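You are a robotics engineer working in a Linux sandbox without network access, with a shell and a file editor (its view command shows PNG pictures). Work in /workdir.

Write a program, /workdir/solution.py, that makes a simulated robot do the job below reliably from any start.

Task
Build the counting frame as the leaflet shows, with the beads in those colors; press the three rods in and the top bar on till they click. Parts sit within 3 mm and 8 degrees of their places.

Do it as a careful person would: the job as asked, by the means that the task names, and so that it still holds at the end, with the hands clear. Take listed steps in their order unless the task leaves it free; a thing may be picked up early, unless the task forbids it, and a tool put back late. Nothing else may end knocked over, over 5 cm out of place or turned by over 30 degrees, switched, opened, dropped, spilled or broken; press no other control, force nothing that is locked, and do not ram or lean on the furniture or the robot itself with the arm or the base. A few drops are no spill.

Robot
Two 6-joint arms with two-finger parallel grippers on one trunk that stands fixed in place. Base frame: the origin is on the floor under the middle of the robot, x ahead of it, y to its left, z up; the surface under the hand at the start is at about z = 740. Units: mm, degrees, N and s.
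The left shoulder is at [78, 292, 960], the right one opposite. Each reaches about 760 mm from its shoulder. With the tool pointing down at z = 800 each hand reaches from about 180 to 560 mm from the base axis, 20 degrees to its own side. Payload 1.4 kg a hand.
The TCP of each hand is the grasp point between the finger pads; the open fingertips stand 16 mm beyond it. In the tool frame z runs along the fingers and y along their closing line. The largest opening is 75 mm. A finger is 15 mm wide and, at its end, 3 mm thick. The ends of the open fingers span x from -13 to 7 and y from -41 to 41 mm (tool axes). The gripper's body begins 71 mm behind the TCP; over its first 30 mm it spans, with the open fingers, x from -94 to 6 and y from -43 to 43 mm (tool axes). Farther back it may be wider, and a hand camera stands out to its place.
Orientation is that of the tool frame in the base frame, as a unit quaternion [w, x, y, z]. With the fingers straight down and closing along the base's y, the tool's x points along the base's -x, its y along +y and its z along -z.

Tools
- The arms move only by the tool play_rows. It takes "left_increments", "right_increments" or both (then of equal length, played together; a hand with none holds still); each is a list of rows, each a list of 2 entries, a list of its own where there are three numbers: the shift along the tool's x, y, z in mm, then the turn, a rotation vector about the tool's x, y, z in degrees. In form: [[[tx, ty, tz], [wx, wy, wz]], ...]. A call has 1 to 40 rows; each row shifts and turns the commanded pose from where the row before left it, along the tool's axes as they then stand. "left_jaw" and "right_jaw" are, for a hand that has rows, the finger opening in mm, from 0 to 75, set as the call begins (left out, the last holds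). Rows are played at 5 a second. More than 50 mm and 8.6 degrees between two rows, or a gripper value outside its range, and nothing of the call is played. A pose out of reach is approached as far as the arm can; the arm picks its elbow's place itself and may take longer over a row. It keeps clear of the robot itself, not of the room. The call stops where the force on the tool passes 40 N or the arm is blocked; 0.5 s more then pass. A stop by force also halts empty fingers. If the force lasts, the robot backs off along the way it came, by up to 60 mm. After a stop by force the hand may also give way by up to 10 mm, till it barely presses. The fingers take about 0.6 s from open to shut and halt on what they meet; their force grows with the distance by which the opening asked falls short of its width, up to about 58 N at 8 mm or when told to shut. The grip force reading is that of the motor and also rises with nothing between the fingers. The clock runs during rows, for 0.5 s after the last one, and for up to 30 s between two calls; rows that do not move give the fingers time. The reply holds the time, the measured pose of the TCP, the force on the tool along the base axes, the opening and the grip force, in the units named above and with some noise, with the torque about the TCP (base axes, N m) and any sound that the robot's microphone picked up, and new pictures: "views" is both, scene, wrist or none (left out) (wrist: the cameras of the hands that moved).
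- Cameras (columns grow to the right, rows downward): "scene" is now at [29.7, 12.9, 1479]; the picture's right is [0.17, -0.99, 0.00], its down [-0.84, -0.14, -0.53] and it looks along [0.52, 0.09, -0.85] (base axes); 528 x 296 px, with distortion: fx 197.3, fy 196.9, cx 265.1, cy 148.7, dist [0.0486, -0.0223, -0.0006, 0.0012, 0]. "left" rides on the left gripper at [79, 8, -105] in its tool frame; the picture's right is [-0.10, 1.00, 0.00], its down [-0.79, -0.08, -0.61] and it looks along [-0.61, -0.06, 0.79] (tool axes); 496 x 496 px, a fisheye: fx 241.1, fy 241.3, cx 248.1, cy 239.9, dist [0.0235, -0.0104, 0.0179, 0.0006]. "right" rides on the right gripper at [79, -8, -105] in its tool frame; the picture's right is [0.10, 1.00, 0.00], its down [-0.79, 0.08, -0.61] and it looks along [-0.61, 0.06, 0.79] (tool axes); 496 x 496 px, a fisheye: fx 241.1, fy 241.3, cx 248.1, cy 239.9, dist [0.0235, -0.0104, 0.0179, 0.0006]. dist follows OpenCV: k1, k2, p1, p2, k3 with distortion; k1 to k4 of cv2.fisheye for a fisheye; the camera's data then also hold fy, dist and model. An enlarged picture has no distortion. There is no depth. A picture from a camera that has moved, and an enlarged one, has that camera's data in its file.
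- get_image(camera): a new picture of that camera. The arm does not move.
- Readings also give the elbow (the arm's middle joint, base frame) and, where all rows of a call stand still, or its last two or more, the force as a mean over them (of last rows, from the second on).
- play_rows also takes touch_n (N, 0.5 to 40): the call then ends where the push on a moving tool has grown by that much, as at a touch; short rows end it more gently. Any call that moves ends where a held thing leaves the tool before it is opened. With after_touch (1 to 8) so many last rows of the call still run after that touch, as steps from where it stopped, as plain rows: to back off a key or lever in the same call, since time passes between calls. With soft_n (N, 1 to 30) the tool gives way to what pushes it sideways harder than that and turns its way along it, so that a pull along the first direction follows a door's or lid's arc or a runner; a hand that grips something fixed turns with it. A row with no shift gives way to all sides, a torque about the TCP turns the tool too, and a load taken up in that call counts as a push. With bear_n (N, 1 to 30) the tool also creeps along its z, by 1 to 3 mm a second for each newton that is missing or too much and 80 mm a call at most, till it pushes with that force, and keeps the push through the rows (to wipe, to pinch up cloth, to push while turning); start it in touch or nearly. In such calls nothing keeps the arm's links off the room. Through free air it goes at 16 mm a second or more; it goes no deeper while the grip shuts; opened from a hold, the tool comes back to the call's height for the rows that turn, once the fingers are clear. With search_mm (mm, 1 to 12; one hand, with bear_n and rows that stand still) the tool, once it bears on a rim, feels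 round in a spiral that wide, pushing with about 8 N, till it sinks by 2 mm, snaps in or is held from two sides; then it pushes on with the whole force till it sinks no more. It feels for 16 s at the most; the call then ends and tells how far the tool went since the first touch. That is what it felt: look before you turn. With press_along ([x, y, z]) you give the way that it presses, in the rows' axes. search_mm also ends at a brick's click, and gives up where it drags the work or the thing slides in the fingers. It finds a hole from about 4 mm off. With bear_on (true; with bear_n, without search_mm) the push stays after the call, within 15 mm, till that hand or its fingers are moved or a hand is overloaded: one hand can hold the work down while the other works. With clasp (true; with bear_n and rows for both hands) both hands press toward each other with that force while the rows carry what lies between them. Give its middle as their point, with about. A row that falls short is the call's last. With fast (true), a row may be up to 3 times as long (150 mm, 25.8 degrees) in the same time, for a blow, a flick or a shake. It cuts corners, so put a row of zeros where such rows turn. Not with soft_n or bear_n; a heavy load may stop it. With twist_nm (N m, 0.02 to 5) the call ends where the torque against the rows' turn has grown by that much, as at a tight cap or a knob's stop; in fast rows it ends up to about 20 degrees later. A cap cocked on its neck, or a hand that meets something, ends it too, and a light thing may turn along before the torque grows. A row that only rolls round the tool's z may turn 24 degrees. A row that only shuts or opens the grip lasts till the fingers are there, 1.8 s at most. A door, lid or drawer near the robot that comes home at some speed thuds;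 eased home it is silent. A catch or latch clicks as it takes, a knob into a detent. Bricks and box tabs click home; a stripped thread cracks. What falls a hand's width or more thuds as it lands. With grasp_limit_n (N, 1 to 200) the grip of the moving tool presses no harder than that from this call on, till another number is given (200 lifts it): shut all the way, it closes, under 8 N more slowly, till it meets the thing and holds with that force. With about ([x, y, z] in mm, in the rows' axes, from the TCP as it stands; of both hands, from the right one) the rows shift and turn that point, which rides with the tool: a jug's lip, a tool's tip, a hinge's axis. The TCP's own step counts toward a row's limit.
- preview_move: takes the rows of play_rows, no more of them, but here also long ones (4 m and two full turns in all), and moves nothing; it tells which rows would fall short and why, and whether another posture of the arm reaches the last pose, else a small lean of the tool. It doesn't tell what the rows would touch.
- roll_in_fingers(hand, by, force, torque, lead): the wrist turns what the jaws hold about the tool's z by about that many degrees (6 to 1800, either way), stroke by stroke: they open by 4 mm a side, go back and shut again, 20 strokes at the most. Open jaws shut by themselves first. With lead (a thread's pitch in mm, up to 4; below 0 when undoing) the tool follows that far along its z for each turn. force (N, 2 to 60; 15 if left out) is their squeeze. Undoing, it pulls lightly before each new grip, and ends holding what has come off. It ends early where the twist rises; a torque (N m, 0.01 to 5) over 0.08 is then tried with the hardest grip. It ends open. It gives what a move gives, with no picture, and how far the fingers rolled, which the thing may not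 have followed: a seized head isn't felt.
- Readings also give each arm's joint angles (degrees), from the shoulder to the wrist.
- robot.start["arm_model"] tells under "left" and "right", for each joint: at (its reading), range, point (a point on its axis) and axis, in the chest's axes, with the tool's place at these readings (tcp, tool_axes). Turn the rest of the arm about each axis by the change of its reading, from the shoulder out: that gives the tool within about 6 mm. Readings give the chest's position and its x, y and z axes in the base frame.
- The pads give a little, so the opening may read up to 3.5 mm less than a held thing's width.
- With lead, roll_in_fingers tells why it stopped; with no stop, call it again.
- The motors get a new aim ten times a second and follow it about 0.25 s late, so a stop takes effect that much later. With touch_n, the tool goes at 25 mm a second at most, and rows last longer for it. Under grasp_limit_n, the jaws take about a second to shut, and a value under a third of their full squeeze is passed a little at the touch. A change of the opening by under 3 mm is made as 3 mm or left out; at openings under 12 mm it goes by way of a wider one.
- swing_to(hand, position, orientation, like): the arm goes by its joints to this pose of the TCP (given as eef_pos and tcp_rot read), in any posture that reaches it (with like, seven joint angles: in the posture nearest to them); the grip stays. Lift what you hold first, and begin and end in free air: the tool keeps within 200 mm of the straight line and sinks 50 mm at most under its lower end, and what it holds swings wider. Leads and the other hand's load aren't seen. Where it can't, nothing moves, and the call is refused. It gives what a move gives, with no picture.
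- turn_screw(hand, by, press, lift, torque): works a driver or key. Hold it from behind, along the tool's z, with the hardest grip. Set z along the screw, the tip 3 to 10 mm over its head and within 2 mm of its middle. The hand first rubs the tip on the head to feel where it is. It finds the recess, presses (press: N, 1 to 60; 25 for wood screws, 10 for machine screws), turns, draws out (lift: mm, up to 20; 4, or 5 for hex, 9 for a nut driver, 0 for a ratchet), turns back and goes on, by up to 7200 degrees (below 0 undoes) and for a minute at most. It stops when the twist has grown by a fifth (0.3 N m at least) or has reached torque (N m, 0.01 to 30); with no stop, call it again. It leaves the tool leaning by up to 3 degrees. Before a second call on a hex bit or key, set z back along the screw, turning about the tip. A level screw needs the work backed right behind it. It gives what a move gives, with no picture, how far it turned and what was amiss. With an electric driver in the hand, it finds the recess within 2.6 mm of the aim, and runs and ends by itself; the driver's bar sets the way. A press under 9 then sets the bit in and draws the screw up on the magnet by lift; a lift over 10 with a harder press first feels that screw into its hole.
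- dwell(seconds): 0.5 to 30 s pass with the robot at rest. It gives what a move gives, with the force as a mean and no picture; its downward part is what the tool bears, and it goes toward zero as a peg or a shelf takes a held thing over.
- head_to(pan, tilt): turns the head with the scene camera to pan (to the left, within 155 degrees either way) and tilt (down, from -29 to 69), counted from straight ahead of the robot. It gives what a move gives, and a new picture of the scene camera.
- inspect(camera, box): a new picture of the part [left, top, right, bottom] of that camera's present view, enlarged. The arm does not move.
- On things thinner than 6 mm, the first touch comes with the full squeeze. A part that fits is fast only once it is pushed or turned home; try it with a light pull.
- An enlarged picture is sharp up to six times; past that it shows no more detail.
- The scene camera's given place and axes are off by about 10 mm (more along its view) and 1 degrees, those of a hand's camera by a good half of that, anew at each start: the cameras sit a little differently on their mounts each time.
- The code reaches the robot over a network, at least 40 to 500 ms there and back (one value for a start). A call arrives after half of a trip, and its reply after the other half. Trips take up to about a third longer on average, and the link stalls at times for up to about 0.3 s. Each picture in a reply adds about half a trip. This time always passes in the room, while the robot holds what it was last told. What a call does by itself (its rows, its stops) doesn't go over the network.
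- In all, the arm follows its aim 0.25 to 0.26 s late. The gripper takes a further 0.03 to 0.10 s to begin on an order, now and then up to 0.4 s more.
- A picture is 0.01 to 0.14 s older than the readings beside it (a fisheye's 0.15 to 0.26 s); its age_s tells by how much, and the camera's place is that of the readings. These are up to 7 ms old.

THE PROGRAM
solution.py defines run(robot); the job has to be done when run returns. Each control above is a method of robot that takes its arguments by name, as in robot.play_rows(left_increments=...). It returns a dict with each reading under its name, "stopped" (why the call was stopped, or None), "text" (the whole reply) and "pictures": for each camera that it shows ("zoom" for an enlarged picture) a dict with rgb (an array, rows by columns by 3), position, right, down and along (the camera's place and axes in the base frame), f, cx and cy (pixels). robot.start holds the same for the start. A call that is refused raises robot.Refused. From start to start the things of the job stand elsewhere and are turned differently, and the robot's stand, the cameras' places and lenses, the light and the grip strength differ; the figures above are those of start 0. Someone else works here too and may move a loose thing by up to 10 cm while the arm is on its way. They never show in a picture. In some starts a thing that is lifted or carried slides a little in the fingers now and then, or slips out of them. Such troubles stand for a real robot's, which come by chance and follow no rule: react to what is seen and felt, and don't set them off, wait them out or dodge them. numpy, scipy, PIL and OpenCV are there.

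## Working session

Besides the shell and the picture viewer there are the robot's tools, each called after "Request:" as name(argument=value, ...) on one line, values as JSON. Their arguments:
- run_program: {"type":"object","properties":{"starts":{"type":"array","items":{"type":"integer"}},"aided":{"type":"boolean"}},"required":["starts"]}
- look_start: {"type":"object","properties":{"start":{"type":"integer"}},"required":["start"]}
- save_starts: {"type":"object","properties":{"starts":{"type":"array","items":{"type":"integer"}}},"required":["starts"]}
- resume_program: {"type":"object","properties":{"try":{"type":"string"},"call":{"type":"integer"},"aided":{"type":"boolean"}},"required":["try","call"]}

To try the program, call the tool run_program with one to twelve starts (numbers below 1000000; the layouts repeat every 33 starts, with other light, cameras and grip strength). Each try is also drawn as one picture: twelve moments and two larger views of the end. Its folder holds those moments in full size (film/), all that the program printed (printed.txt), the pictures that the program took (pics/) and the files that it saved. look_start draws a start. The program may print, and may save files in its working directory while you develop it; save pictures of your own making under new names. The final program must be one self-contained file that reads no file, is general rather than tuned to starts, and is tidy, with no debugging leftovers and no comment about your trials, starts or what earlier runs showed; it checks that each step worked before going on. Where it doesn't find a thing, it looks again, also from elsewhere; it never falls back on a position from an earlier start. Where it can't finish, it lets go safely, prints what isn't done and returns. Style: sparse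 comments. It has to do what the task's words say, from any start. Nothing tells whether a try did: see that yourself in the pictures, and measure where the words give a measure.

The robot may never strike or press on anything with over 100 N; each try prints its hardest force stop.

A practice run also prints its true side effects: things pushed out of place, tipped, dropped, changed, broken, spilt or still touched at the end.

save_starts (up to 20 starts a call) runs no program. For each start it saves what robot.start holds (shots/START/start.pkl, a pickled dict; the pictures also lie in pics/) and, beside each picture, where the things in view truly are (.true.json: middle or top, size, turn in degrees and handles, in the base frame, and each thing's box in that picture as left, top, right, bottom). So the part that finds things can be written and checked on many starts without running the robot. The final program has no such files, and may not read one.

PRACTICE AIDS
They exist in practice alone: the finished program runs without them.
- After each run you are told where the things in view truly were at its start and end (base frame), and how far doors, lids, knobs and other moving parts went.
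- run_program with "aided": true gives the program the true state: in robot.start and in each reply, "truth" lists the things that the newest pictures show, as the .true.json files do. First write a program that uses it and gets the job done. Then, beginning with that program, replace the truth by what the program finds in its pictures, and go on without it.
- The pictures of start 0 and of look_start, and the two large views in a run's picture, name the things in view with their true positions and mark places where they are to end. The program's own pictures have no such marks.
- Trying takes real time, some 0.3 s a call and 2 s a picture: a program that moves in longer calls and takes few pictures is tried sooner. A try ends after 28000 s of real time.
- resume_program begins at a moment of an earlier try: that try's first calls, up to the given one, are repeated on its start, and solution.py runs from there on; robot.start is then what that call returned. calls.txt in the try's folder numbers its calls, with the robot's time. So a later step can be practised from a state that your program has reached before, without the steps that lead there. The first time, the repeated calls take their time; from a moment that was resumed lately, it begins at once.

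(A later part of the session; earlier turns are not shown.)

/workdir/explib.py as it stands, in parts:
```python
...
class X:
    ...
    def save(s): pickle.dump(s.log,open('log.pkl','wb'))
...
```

View /workdir/tmp/m042.png

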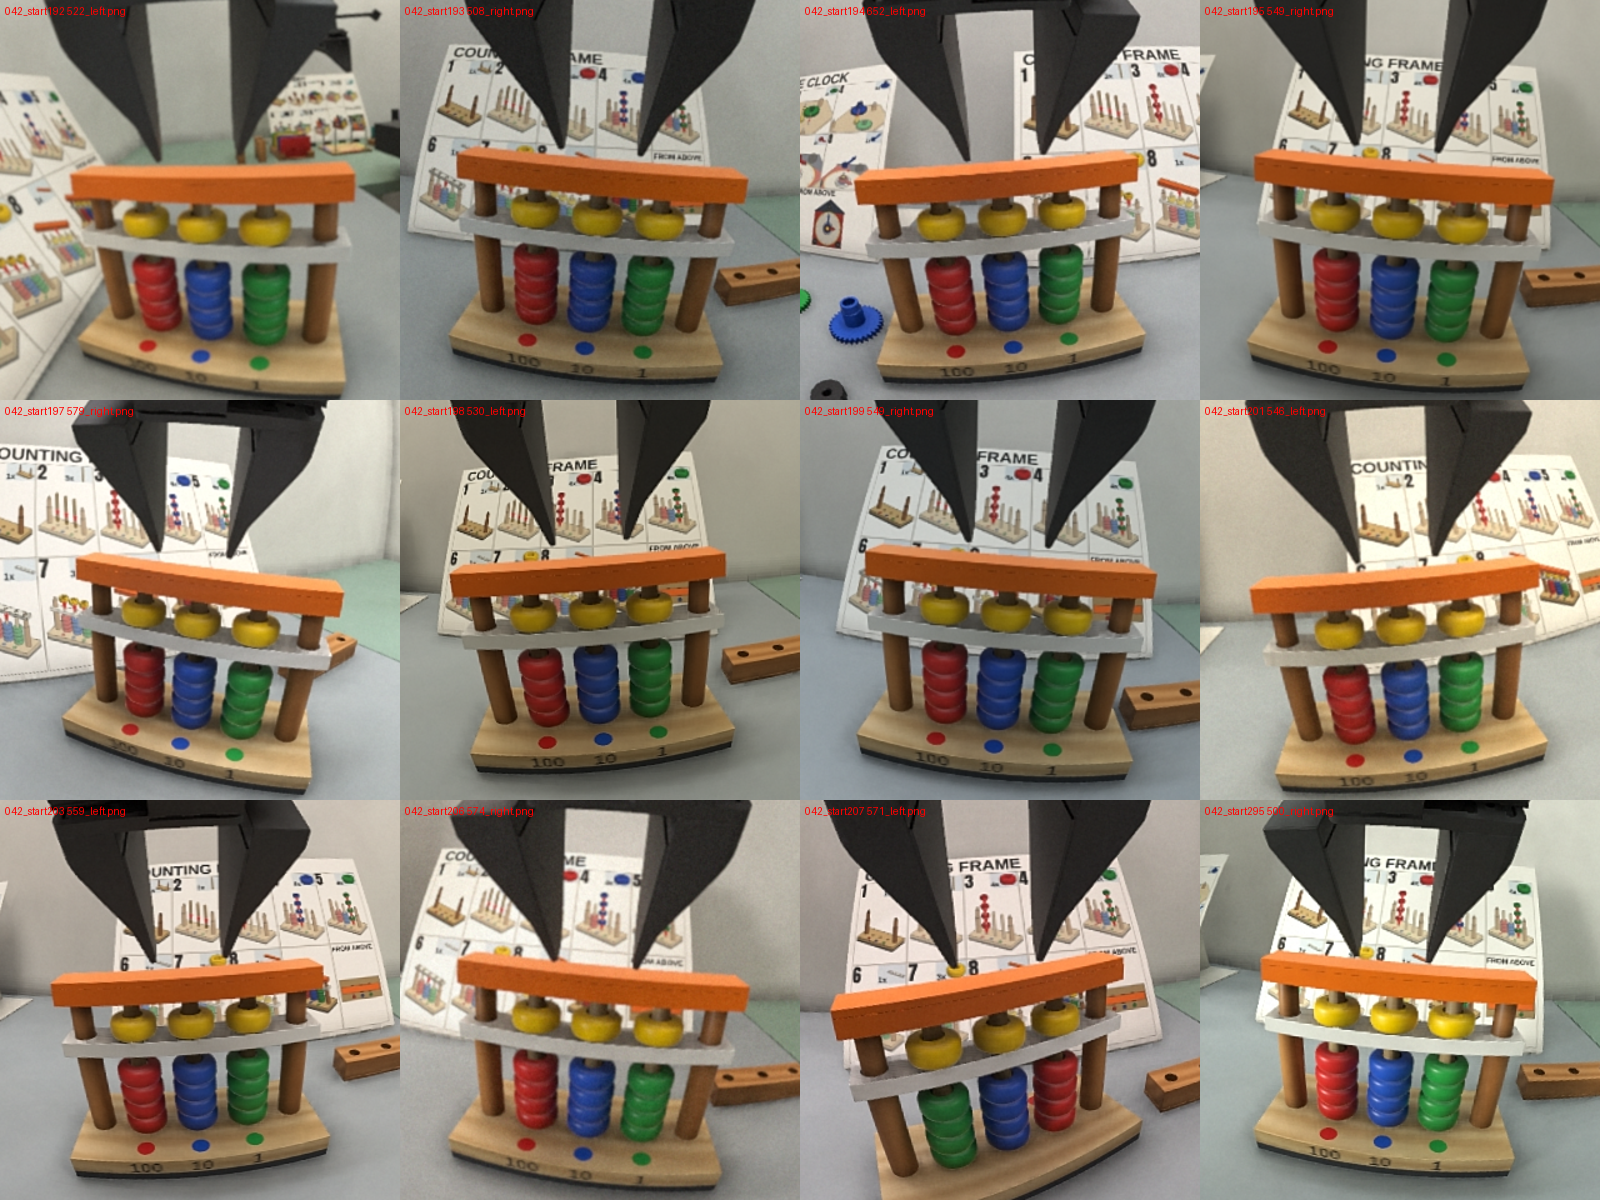

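View /workdir/runs/042_start194/film.png

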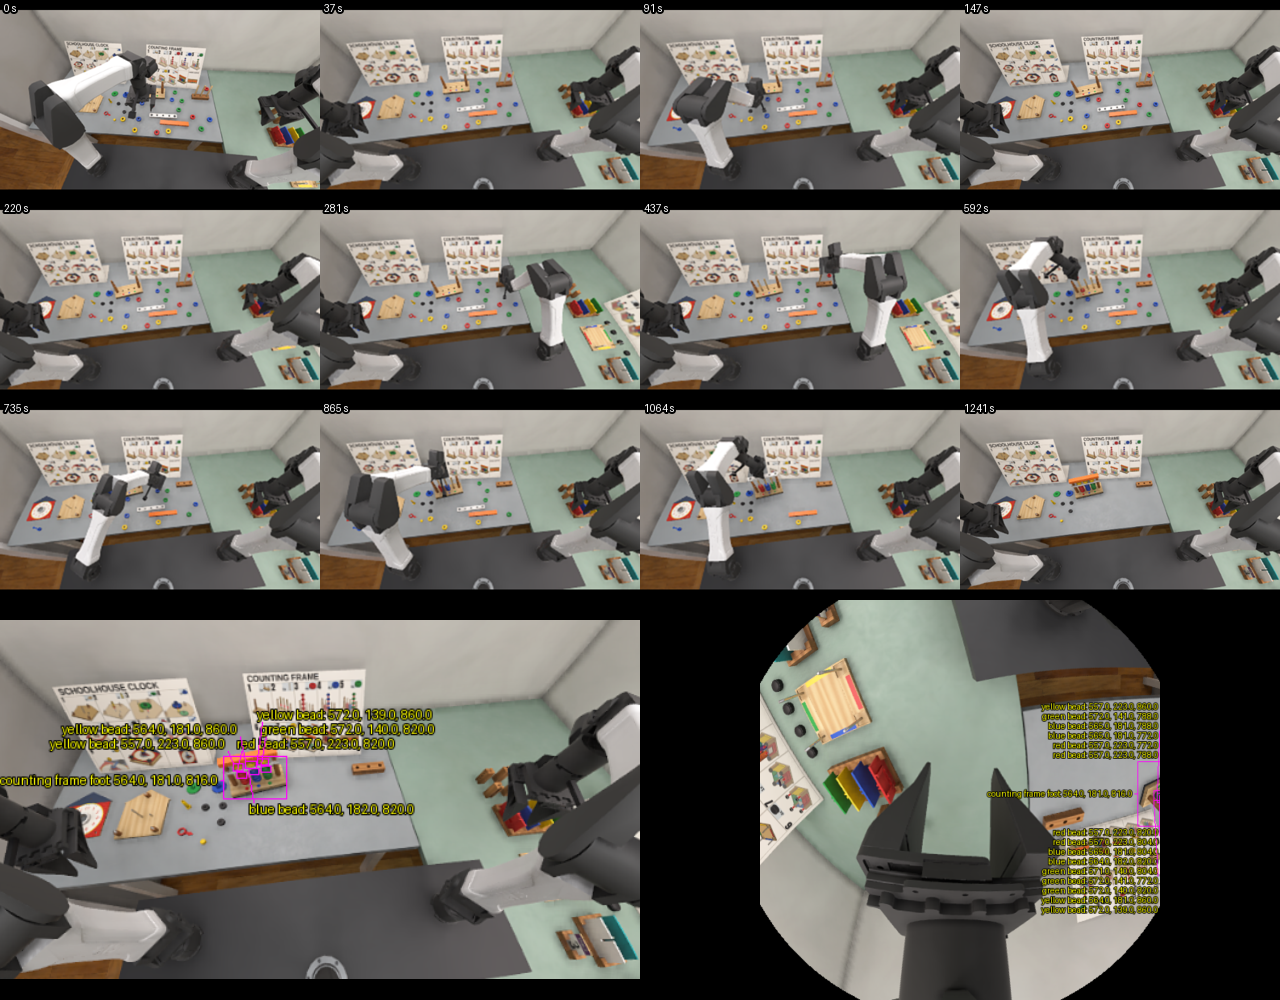

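```bash
cd /workdir; head -150 runs/042_start194/calls.txt | cut -c1-170; ls runs/042_start194/pics | grep png | head -90 | tr '\n' ' '
```

```text
1 3.5 s play_rows
2 5.7 s play_rows
3 7.1 s head_to
4 7.5 s get_image
5 7.9 s inspect
6 8.3 s inspect
7 8.7 s inspect
8 9.0 s inspect
9 9.4 s inspect
10 9.8 s inspect
11 19.7 s play_rows
12 20.0 s get_image
13 23.6 s play_rows
14 23.9 s get_image
15 28.4 s play_rows
16 28.7 s get_image
17 32.1 s play_rows
18 32.3 s get_image
19 36.8 s play_rows
20 41.0 s play_rows
21 41.2 s get_image
22 44.8 s play_rows
23 45.1 s get_image
24 49.5 s play_rows
25 49.8 s get_image
26 53.4 s play_rows
27 53.6 s get_image
28 59.3 s play_rows
29 65.0 s play_rows
30 65.2 s get_image
31 68.3 s play_rows
32 69.7 s play_rows
33 71.0 s play_rows
34 72.4 s play_rows
35 78.5 s play_rows
36 78.7 s get_image
37 79.1 s inspect
38 79.5 s inspect
39 79.9 s inspect
40 80.3 s inspect
41 80.7 s inspect
42 81.1 s inspect
43 90.8 s play_rows
44 91.1 s get_image
45 93.1 s play_rows
46 95.4 s play_rows
47 97.2 s play_rows
48 100.2 s play_rows
49 101.8 s play_rows
50 103.3 s play_rows
51 106.0 s play_rows
52 111.0 s play_rows
53 111.3 s get_image
54 111.7 s inspect
55 112.0 s inspect
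56 112.4 s inspect
57 112.8 s inspect
58 113.2 s inspect
59 113.6 s inspect
60 145.0 s play_rows
61 146.4 s play_rows
62 146.7 s get_image
63 147.1 s inspect
64 147.5 s inspect
65 147.8 s inspect
66 148.2 s inspect
67 148.6 s inspect
68 149.0 s inspect
69 161.0 s play_rows
70 161.2 s get_image
71 165.7 s play_rows
72 167.1 s play_rows
73 168.4 s play_rows
74 169.8 s play_rows
75 175.9 s play_rows
76 176.1 s get_image
77 176.6 s inspect
78 177.0 s inspect
79 177.3 s inspect
80 177.7 s inspect
81 178.1 s inspect
82 178.5 s inspect
83 200.5 s play_rows
84 201.9 s play_rows
85 202.2 s get_image
86 202.6 s inspect
87 202.9 s inspect
88 203.3 s inspect
89 203.7 s inspect
90 204.1 s inspect
91 204.5 s inspect
92 212.1 s play_rows
93 212.4 s get_image
94 220.4 s play_rows
95 220.7 s get_image
96 244.0 s play_rows
97 245.4 s play_rows
98 247.4 s play_rows
99 247.6 s get_image
100 248.1 s inspect
101 248.5 s inspect
102 248.8 s inspect
103 249.2 s inspect
104 249.6 s inspect
105 250.0 s inspect
106 257.4 s play_rows
107 257.6 s get_image
108 265.2 s play_rows
109 265.5 s get_image
110 272.4 s play_rows
111 272.7 s get_image
112 274.7 s play_rows
113 275.0 s get_image
114 276.7 s play_rows
115 277.0 s get_image
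116 278.7 s play_rows
117 281.1 s play_rows
118 282.5 s play_rows
119 283.8 s play_rows
120 285.6 s play_rows
121 287.8 s play_rows
122 294.6 s play_rows
123 296.6 s play_rows
124 296.8 s get_image
125 297.2 s inspect
126 298.8 s play_rows
127 300.2 s play_rows
128 301.6 s play_rows
129 303.1 s play_rows
130 304.9 s play_rows
131 306.3 s play_rows
132 307.6 s play_rows
133 309.0 s play_rows
134 310.4 s play_rows
135 311.9 s play_rows
136 313.3 s play_rows
137 314.9 s play_rows
138 316.2 s play_rows
139 317.8 s play_rows
140 319.2 s play_rows
141 319.4 s get_image
142 319.8 s inspect
143 322.0 s play_rows
144 324.2 s play_rows
145 324.4 s get_image
146 324.8 s inspect
147 326.6 s play_rows
148 328.2 s play_rows
149 330.0 s play_rows
150 331.4 s play_rows
000_left.png 000_right.png 000_scene.png 004_scene.png 005_scene.png 006_zoom.png 007_zoom.png 008_zoom.png 009_zoom.png 010_zoom.png 011_zoom.png 014_left.png 016_left.png 019_left.png 021_left.png 025_right.png 028_right.png 030_right.png 033_right.png 038_left.png 046_scene.png 047_zoom.png 048_zoom.png 049_zoom.png 050_zoom.png 051_zoom.png 052_zoom.png 055_left.png 067_scene.png 068_zoom.png 069_zoom.png 070_zoom.png 071_zoom.png 072_zoom.png 073_zoom.png 077_scene.png 078_zoom.png 079_zoom.png 080_zoom.png 081_zoom.png 082_zoom.png 083_zoom.png 086_right.png 093_scene.png 094_zoom.png 095_zoom.png 096_zoom.png 097_zoom.png 098_zoom.png 099_zoom.png 103_scene.png 104_zoom.png 105_zoom.png 106_zoom.png 107_zoom.png 108_zoom.png 109_zoom.png 111_right.png 114_scene.png 119_scene.png 120_zoom.png 121_zoom.png 122_zoom.png 123_zoom.png 124_zoom.png 125_zoom.png 127_right.png 130_scene.png 132_right.png 134_right.png 136_right.png 147_right.png 148_zoom.png 165_right.png 166_zoom.png 169_right.png 170_zoom.png 183_right.png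 184_zoom.png 195_right.png 198_right.png 200_right.png 208_right.png 209_zoom.png 227_right.png 228_zoom.png 237_right.png 240_right.png 242_scene.png 244_right.png 
```

```bash
cd /workdir; grep -n "within reach\|Held up\|not where it was" solution.py; sed -n '/^def run/,$p' solution.py; ls runs/042_start207/pics | grep png | head -40 | tr '\n' ' '
```

```text
1617:    """A hold on a post, a pull and the foot's pose after it, that bring the frame within reach."""
1708:                raise Trouble(f"the {thing.kind} part is not where it was")
1948:        """Makes sure that the foot's place is known, and within reach."""
1982:        raise Trouble(f"no {kind} part is within reach")
2202:                print(f"Held up, as {error}.")
def run(robot):
    Job(robot).build()
000_left.png 000_right.png 000_scene.png 004_scene.png 005_scene.png 006_zoom.png 007_zoom.png 008_zoom.png 009_zoom.png 010_zoom.png 011_zoom.png 014_left.png 016_left.png 019_left.png 021_left.png 025_right.png 028_right.png 030_right.png 033_right.png 035_right.png 049_scene.png 050_zoom.png 051_zoom.png 052_zoom.png 053_zoom.png 054_zoom.png 055_zoom.png 058_right.png 067_right.png 068_zoom.png 086_right.png 087_zoom.png 098_right.png 101_right.png 109_right.png 110_zoom.png 124_right.png 125_zoom.png 135_right.png 138_right.png 
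```

```bash
cd /workdir; sed -n 1610,1740p solution.py; echo ......; sed -n 1900,2010p solution.py; echo ......; sed -n 2150,2230p solution.py
```

```text
def bar_reach(arms, foot):
    """The reach to spare where the long parts are held over the posts."""
    return max(arm.joints(tool_at(carry(foot, (0, 0, POST_TOP + 22)), yaw_of(foot) + side, tilt, (3, 0, 12)))[1]
               for arm in arms for side in (0, 180) for tilt in (10, 28, 40, 48))


def best_haul(arms, foot, balls):
    """A hold on a post, a pull and the foot's pose after it, that bring the frame within reach."""
    options = holds(arms, foot, np.vstack([balls, foot.model.balls_at(foot.pose)]))
    best = (np.inf, None)
    for hold in {(h.arm, h.key): h for h in options[::-1]}.values():
        for length, way in itertools.product((20, 32, 45), range(120, 241, 20)):
            by = length * spin(2, way)[:, 0]
            poses = list(dragged(foot.pose, (hold.key, 0, 0), by))
            path = [shifted(hold.tool(s), by) for s in (0, 1)]
            cost = (hold.cost + cost_at(hold.arm, Body(hold.arm, OPEN["foot"]), balls, path) + length / 30
                    - min(bar_reach(arms, poses[-1]), 30) / 3 + max(0, 5 - room_on_table(foot, poses, balls)) / 3)
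            if cost < best[0]:
                best = (cost, (hold, by, poses[-1]))
    return best[1]


# ---------------------------------------------------------------- the job

STAGES = ([("rod", c, 0) for c in range(3)]
         + [(colour, c, level) for c, colour in enumerate(COLUMNS) for level in range(4)]
         + [("beam", 1, 0)] + [("yellow", c, 0) for c in range(3)] + [("bar", 1, 0)])
PARKED = {name: frame((210, 470 * s, 1000), tool_turn(20 * s, 0)) for name, s in SIDE.items()}
SIGHTINGS = (((330, 170, 960), -15, 0), ((360, 20, 940), -70, 15),
             ((330, 280, 880), 0, -10), ((430, 240, 900), -20, 35))
SWEEP = ((0, 2.5), (0.6, 2.5), (1.2, 2.5), (1.8, 2.5), (2.3, 2.2), (2.7, 1.6), (3.1, 1), (3.5, 0.4))
PRESSES = ((6, 0), (10, 0), (14, 0), (14, 3), (18, 0), (18, 4), (22, 0), (22, 5), (26, 0), (26, 5))
NUDGES = (1, 2, 2.5, 2, 3, 2, 3, 4)
TRIES = 9


class Job(World):
    def __init__(self, robot):
        super().__init__(robot)
        self.fitted, self.busy, self.pics, self.trouble = {}, None, [], None

    # ------------------------------------------------------------ moving and looking

    def park(self, arm):
        if norm(arm.miss(PARKED[arm.name])) > 25:
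            self.travel(arm, PARKED[arm.name], alone=False)

    def park_both(self):
        for arm in self.arms:
            self.park(arm)

    def travel(self, arm, goal, gap=None, alone=True):
        for other in self.arms:
            if alone and other is not arm:
                self.park(other)
        body = Body(arm, max(arm.gap, gap or 0), arm.held, arm.held and arm.held.own)
        stops, room = route(arm, goal, body, self.balls())
        if room < -16:
            raise Trouble("there is no clear way")
        qs = [arm.joints(chain(arm.name, q)[0])[0] for q in sweep(arm.name, stops, 30)]
        qs.insert(-1, 0.25 * qs[max(len(qs) - 2, 0)] + 0.75 * qs[-1])
        arm.go(qs, gap, free=True)

    def settle(self, arm, T, within, about=(0, 0, 0)):
        for _ in range(3):
            if norm(arm.miss(T, about) * (1, 1, 0.5)) > within:
                arm.line(T, 6)
        if norm(arm.miss(T, about)) > 9:
            raise Trouble("something is in the hand's way")

    def make_out(self, arm, thing, spread, restarts=20):
        """Whether the last pictures show a thing where it was, or shifted by about this spread."""
        least = 0.44 if thing is self.foot else 0.5
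        if thing is arm.held:
            least = 0.33 if thing.shape == "bead" else 0.4
        fit = self.sight(arm, self.pics, thing, least)
        if not fit:
            thing.loosen(spread)
            self.belief.forget(arm.index[REST], 2.5 * WOBBLE, 0.7)
            fit = self.sight(arm, self.pics, thing, least + restarts / 1000, restarts)
        return bool(fit)

    def check_load(self, arm):
        self.pics = [self.photo(arm)]
        self.make_out(arm, arm.held, SWUNG if arm.held.kind == "rod" else SLID, 150)

    def look(self, arm, *things, others=0, closely=None):
        """Takes pictures, which have to show these things; returns how far off they were."""
        pic = self.photo(arm)
        self.pics = [pic]
        if closely is not None:
            corner = np.clip(pic.project(closely) - 80, 0, pic.size - 160)
            self.pics.append(self.photo(arm, np.r_[corner, corner + 160]))
        before = [inv(arm.pose) @ t.pose for t in things]
        for thing in [t for t in self.in_view(pic) if t not in things][:others]:
            self.sight(arm, [pic], thing)
        for thing in things:
            if not self.make_out(arm, thing, SLID if thing is arm.held else SET_DOWN):
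                raise Trouble(f"the {thing.kind} part is not where it was")
        off = max(norm((inv(arm.pose) @ t.pose - T)[:3, 3]) for t, T in zip(things, before))
        return off

    def survey(self):
        self.park_both()
        whole, pics = self.scene_pictures()
        for thing in self.placed():
            if not self.sight(self.head, pics, thing, 0.55) and not self.hidden(self.head, whole, thing):
                thing.lose()
        self.hints = []
        self.find(self.head, pics)
        self.map_clutter(whole)

    def lookout(self, point):
        """An arm and a pose from which its camera looks freely at this point of the table."""
        balls, best = self.balls(), (np.inf, None, None)
        tall = balls[(balls[:, 2] > TABLE + 16) & (norm(balls[:, :3] - point, axis=1) > 25)]
        for arm in self.arms:
            body = Body(arm, 75, arm.held, arm.held and arm.held.own)
            for yaw, tilt, away, up in itertools.product(range(-60, 61, 20), (0, 20, 40), (0, 50, 110), (130, 200)):
                T = frame(point + spin(2, yaw) @ (-away, 0, up), tool_turn(yaw, tilt))
                eye = (T @ arm.nominal)[:3, 3]
                ray = unit(eye - point)
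                if not -25 < np.degrees(np.arccos(ray[2])) - tilt < 25:
                    continue
                free = np.min(norm(np.cross(tall[:, :3] - point, ray), axis=1) - tall[:, 3], initial=25)
                cost = norm(eye - point) / 100 - free / 6 + 5 * bool(arm.held)
                if cost < best[0]:
                    best = min(best, (cost + cost_at(arm, body, balls, [T]), arm, T), key=lambda view: view[0])
        return best[1:]

    def search(self, found):
......
                self.back_out(arm)
                thing.lose()
                thing.last = T[:3, 3]
                self.find(arm, [self.photo(arm)])
                self.survey()
                return True
        return False

    def haul(self):
        """Pulls the foot a little nearer by one of its posts."""
        choice = best_haul(self.arms, self.foot, self.balls(self.foot))
        if not choice:
            raise Trouble("the foot is out of reach")
        (hold, by, T), arm = choice, choice[0].arm
        self.approach(hold, OPEN["foot"])
        self.grip(hold)
        way, goal = unit(by), shifted(arm.pose, by)
        arm.press([(arm.pose, 5 * way, 3), (goal, 6 * way, int(norm(by) / 4))])
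        for force in (8, 10, 12, 14):
            if arm.miss(goal) @ way > 6:
                arm.press([(goal, force * way, 3)])
        arm.press([(arm.pose, 0 * way, 4)])
        arm.way_out = (shifted(arm.pose, hold.away), OPEN["foot"])
        arm.wait(jaw=OPEN["foot"])
        self.back_out(arm)
        self.foot.put(T, (8, 8, 0.4, 0.3, 0.3, 4))
        self.survey()

    def is_awkward(self, thing):
        """Whether a part lies where the growing frame would put it out of reach."""
        built = joined([("foot", np.eye(4))] + [(stage[0], seat_for(*stage)) for stage in STAGES[:-2]])
        later = [built.balls_at(self.foot.pose), self.balls(thing, self.foot, self.rack)]
        later += [MODELS["rack"].balls_at(rack.pose) for rack in self.placed("rack")]
        options = holds(self.arms, thing, np.vstack(later))
        return not options or options[0].cost > 5

    def lay_out(self):
        """Moves the parts that would be hard to get at later."""
        self.empty_hands()
        self.find_foot()
        for thing in self.things:
            for _ in range(3):
                if thing.kind in ("foot", "rack", "rod") or thing.base is None or not self.is_awkward(thing):
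                    break
                if not (self.relay([thing], None) or self.rake([thing])):
                    break

    def find_foot(self):
        """Makes sure that the foot's place is known, and within reach."""
        for _ in range(6):
            self.search(lambda: self.foot.base is not None)
            if self.foot.base is None:
                raise Trouble("the foot can't be found")
            if bar_reach(self.arms, self.foot.pose) > (4 if self.fitted else 10):
                return
            self.empty_hands()
            self.haul()

    def fetch(self, kind, seat):
        """Returns an arm that holds such a part in a way that can bring it to the seat."""
        for arm in self.arms:
            if arm.held and (arm.held.kind != kind or arm.tries >= 2 or self.put_for(arm, seat)[0] == np.inf):
                self.put_away(arm)
            if arm.held:
                return arm

        def loose():
            return [t for t in self.things if t.kind == kind and t.base is not None
                    and t not in self.fitted.values() and (t.holder or t).base is not None]

        for _ in range(6):
            self.search(loose)
            hold = plan(self.arms, loose(), seat, self.foot.pose, self.balls, {})[1]
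            if hold:
                self.take(hold)
                return hold.arm
            if not (self.relay(loose(), seat) or self.rake(loose())):
                break
        if not loose():
            raise Trouble(f"a {kind} part can't be found")
        for thing in loose():
            self.doubt(thing)
        raise Trouble(f"no {kind} part is within reach")

    def put_away(self, arm):
        T = self.lay_for(arm, arm.held, inv(arm.held.own))
        if T is None:
            raise Trouble(f"there is no place to lay the {arm.held.kind} part down")
        self.lay_down(arm, T)

    # ------------------------------------------------------------ fitting

    def put_for(self, arm, seat):
        return best_put(arm, arm.held, inv(arm.held.own), seat, self.foot.pose, self.balls())

    def mount(self, arm, stage):
        """Brings the held part to its seat on the frame and lets go of it."""
        thing, seat = arm.held, seat_for(*stage)
        cost, yaw, choice = self.put_for(arm, seat)
        arm.tries += 1
        if cost == np.inf:
            raise Trouble(f"the {thing.kind} part can't be brought to its place like this")
        top, gap = entry(thing, seat), WIDTH[thing.shape] + (16 if thing.kind == "rod" else 6)

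        def aim(height, lean=0 * UP, aside=0):
            T = raised(self.foot.pose @ seat @ flat(0, 0, 0, yaw), height)
            return shifted(leaning(T, lean), aside) @ inv(thing.own)

        def height():
            point = ROD_END * (thing.kind == "rod")
            off = carry(thing.pose, point) - carry(self.foot.pose @ seat, point)
......
            self.travel(arm, T, None if arm.held else max(arm.gap, 30))
            self.look(arm, self.foot, closely=point if kind in BEADS else None)
            if self.shows_seated(arm, self.pics, kind, seat):
                return True
            tried.append(yaw)
        return False

    # ------------------------------------------------------------ the whole

    def begin(self):
        for arm in self.arms:
            arm.line(PARKED[arm.name], 30)
        self.robot.head_to(pan=-6, tilt=60)
        self.survey()
        for arm in self.arms:
            self.calibrate(arm)
        self.search(lambda: not self.lost())

    def adopt(self, stage):
        """Sees whether a part that slipped over its seat went there; what must click is taken anew."""
        seat = seat_for(*stage)
        for thing in self.lost(stage[0]):
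            if (thing.last is not None and norm(thing.last[:2] - (self.foot.pose @ seat)[:2, 3]) < 20
                    and self.is_seated(stage)):
                if thing.kind in ("rod", "bar"):
                    thing.put(self.foot.pose @ raised(seat, 2), (1, 1, 2, 1, 1, 1))
                else:
                    self.fitted[stage] = thing
                    thing.put(seat, holder=self.foot)
                return

    def do(self, stage):
        self.find_foot()
        if stage not in self.fitted:
            self.adopt(stage)
        if stage not in self.fitted:
            self.busy = self.fetch(stage[0], seat_for(*stage))
            self.mount(self.busy, stage)
        if not self.is_seated(stage):
            self.fitted.pop(stage).lose()
            raise Trouble(f"the {stage[0]} part is not in its place")

    def persist(self, action, *arguments):
        """Does something, again and again after trouble; returns whether it worked."""
        for _ in range(TRIES):
            try:
                if self.trouble:
                    self.recover()
                action(*arguments)
                self.trouble = None
                return True
            except (Trouble, self.robot.Refused) as error:
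                print(f"Held up, as {error}.")
                self.trouble = error
        return False

    def empty_hands(self):
        for arm in self.arms:
            if arm.held:
                self.put_away(arm)

    def withdraw(self):
        self.empty_hands()
        self.park_both()

    def build(self):
        stages = list(STAGES)
        if self.persist(self.begin):
            self.persist(self.lay_out)
            while stages and self.persist(self.do, stages[0]):
                stages.pop(0)
        if stages:
            print(f"Not finished, as {self.trouble}. Still to be fitted:", ", ".join(stage[0] for stage in stages))
        else:
            print("The counting frame is built.")
        if not self.persist(self.withdraw):
            print(f"The hands are not parked, as {self.trouble}.")


def run(robot):
    Job(robot).build()
```

```bash
cd /workdir; cat > tmp/mont2.py <<'E'
from PIL import Image, ImageDraw
d='runs/042_start194/pics/'
ns=['005_scene','046_scene','067_scene','077_scene','093_scene','119_scene']
W=Image.new('RGB',(3*600,2*400+500))
for i,n in enumerate(ns):
    im=Image.open(d+n+'.png').convert('RGB').crop((150,60,360,200)).resize((600,400),Image.LANCZOS)
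    ImageDraw.Draw(im).text((5,5),n,fill=(255,0,0))
    W.paste(im,((i%3)*600,(i//3)*400))
for i,n in enumerate(['038_left','086_right','111_right','132_right']):
    im=Image.open(d+n+'.png').convert('RGB').rotate(180).resize((450,450))
    ImageDraw.Draw(im).text((5,5),n,fill=(255,0,0))
    W.paste(im,(i*450,800))
W.save('tmp/m194.png')
E
python3 tmp/mont2.py
```

```text
(no output)
```

View /workdir/tmp/m194.png

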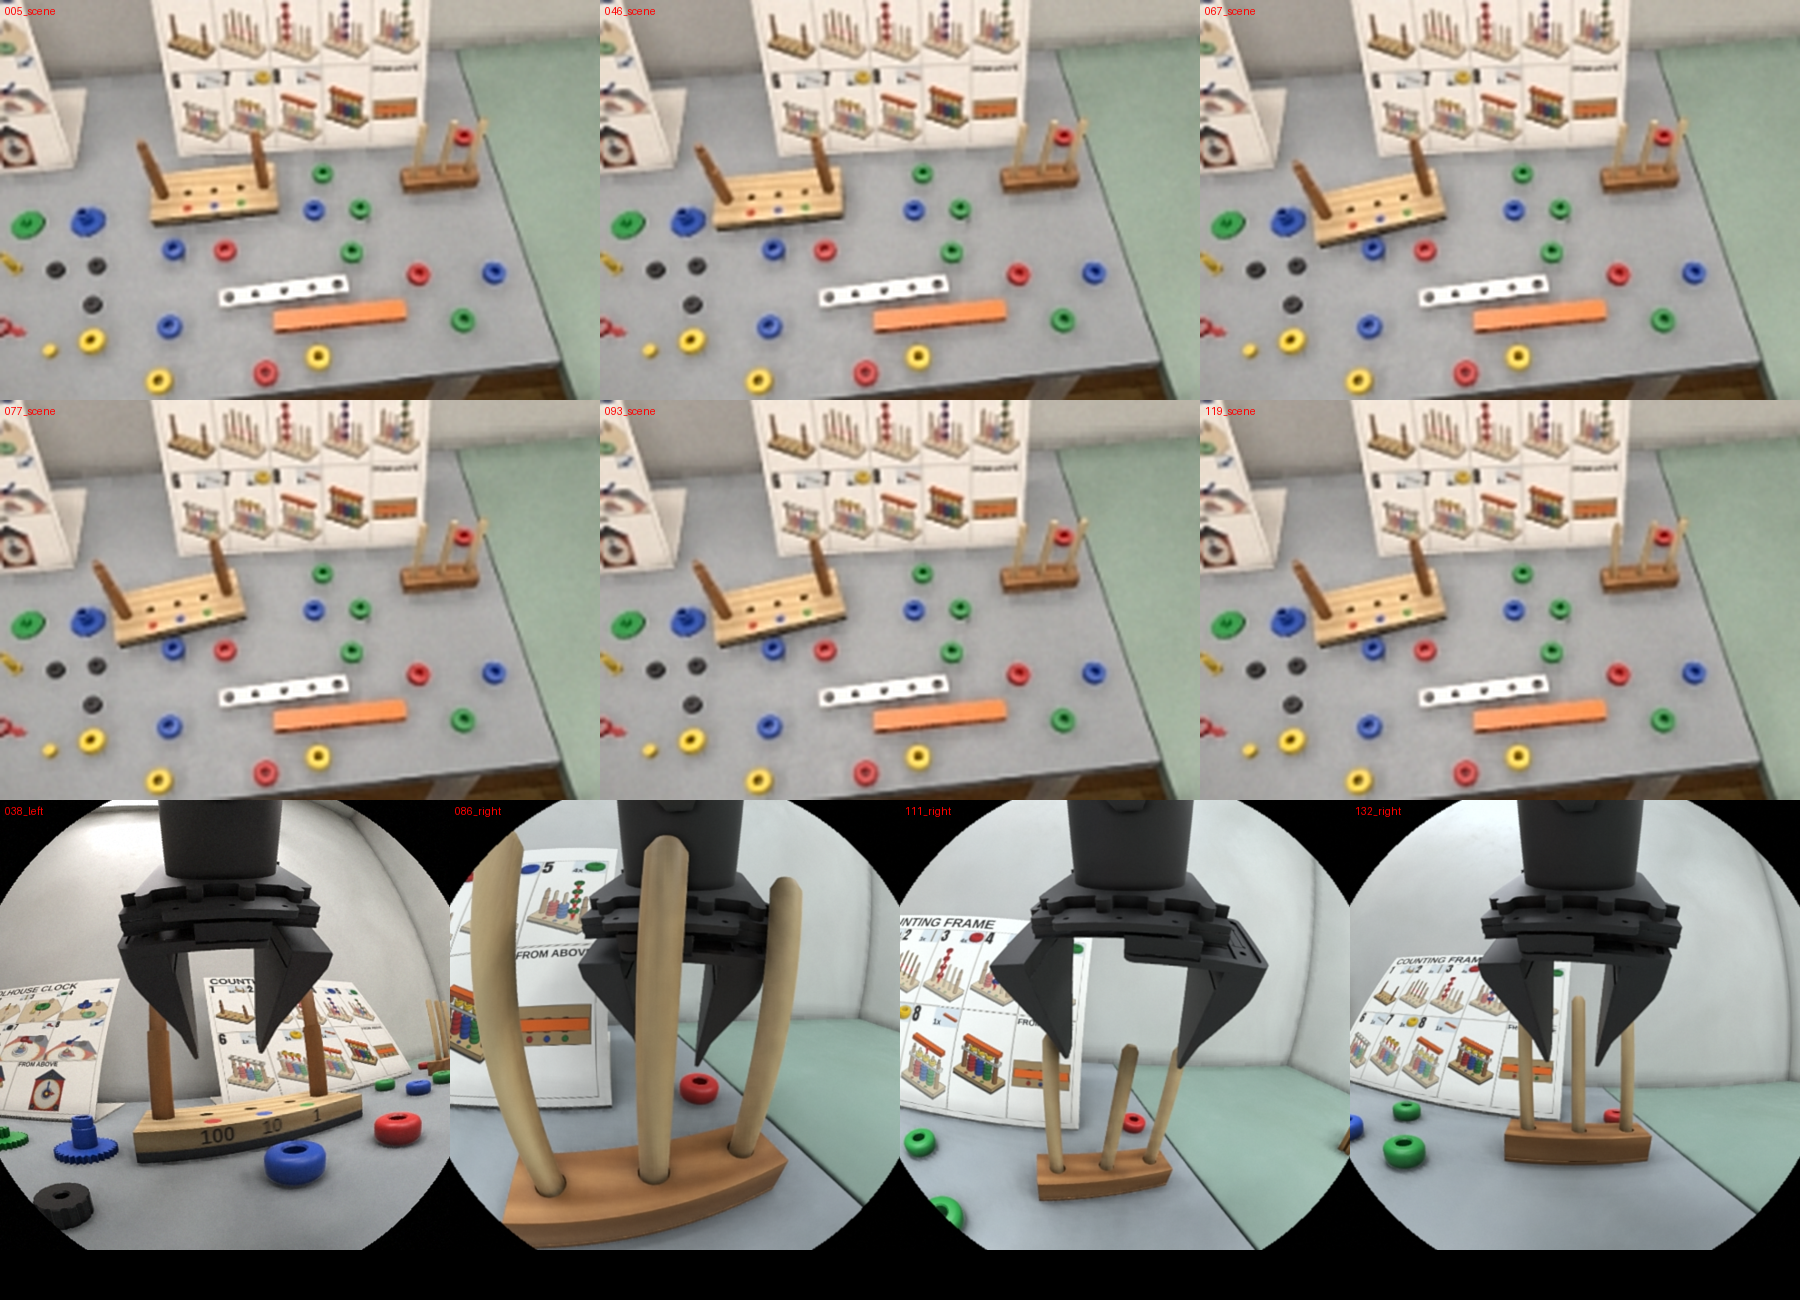

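```bash
cd /workdir; cat build.sh; cat rep.py | head -60
```

```text
#!/bin/bash
# build.sh [extra files] -> solution.py ; build.sh final -> without #dbg lines
cd /workdir
if [ "$1" = final ]; then cat src/*.py | grep -v '#dbg$' > solution.py; else cat src/*.py "$@" > solution.py; fi
python -m py_compile solution.py
# rep.py RUN : replays a run with its own code and dumps the state before each look -> RUN/st/pNNN.pkl
import sys,glob,json,pickle,os,copy,io,contextlib
import cv2
def data(f):
    d=json.load(open(f[:-4]+'.json'));d['rgb']=cv2.imread(f)[...,::-1];return d
def files(run):
    return sorted(glob.glob(run+'/pics/*.png'),key=lambda f:int(f.split('/')[-1].split('_')[0]))
class End(BaseException): pass
class Replay:
    class Refused(Exception): pass
    def __init__(s,run):
        s.all=pickle.load(open(run+'/log.pkl','rb'));s.start=dict(s.all[0][2]);fs=files(run)
        s.start['pictures']={f[:-4].split('_')[-1]:data(f) for f in fs[:3]}
        s.files=fs[4:];s.n=0;s.log=[0]
    def __getattr__(s,name):
        def f(**k):
            if len(s.log)>=len(s.all): raise End()
            n,a,r=s.all[len(s.log)];s.log.append(0)
            if n!=name: print('DIVERGED at',len(s.log),n,name);raise End()
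            r=dict(r)
            if n in('get_image','inspect'):
                r['pictures']={k['camera'] if n=='get_image' else 'zoom':data(s.files[s.n])};s.n+=1
            return r
        return f
if __name__=='__main__':
    run_=sys.argv[1].rstrip('/')
    exec(open(run_+'/solution.py').read())
    os.makedirs(run_+'/st',exist_ok=True)
    R=Replay(run_)
    def dump(job,tag,args):
        rb=job.robot;job.robot=None;pics=job.__dict__.pop('pics',None)
        for a in job.arms: a.robot=None
        pickle.dump((job,tag,args),open(f'{run_}/st/p{R.n:03d}_{tag}.pkl','wb'))
        job.robot=rb;job.pics=pics
        for a in job.arms: a.robot=rb
    def hook(name):
        f0=getattr(Job,name)
        def f(self,*a,**k):
            dump(self,name,(a,k) if name!='search' else None);return f0(self,*a,**k)
        setattr(Job,name,f)
    for n in ('look','survey','fetch','calibrate'): hook(n)
    try: Job(R).build()
    except End: pass
    print()
```

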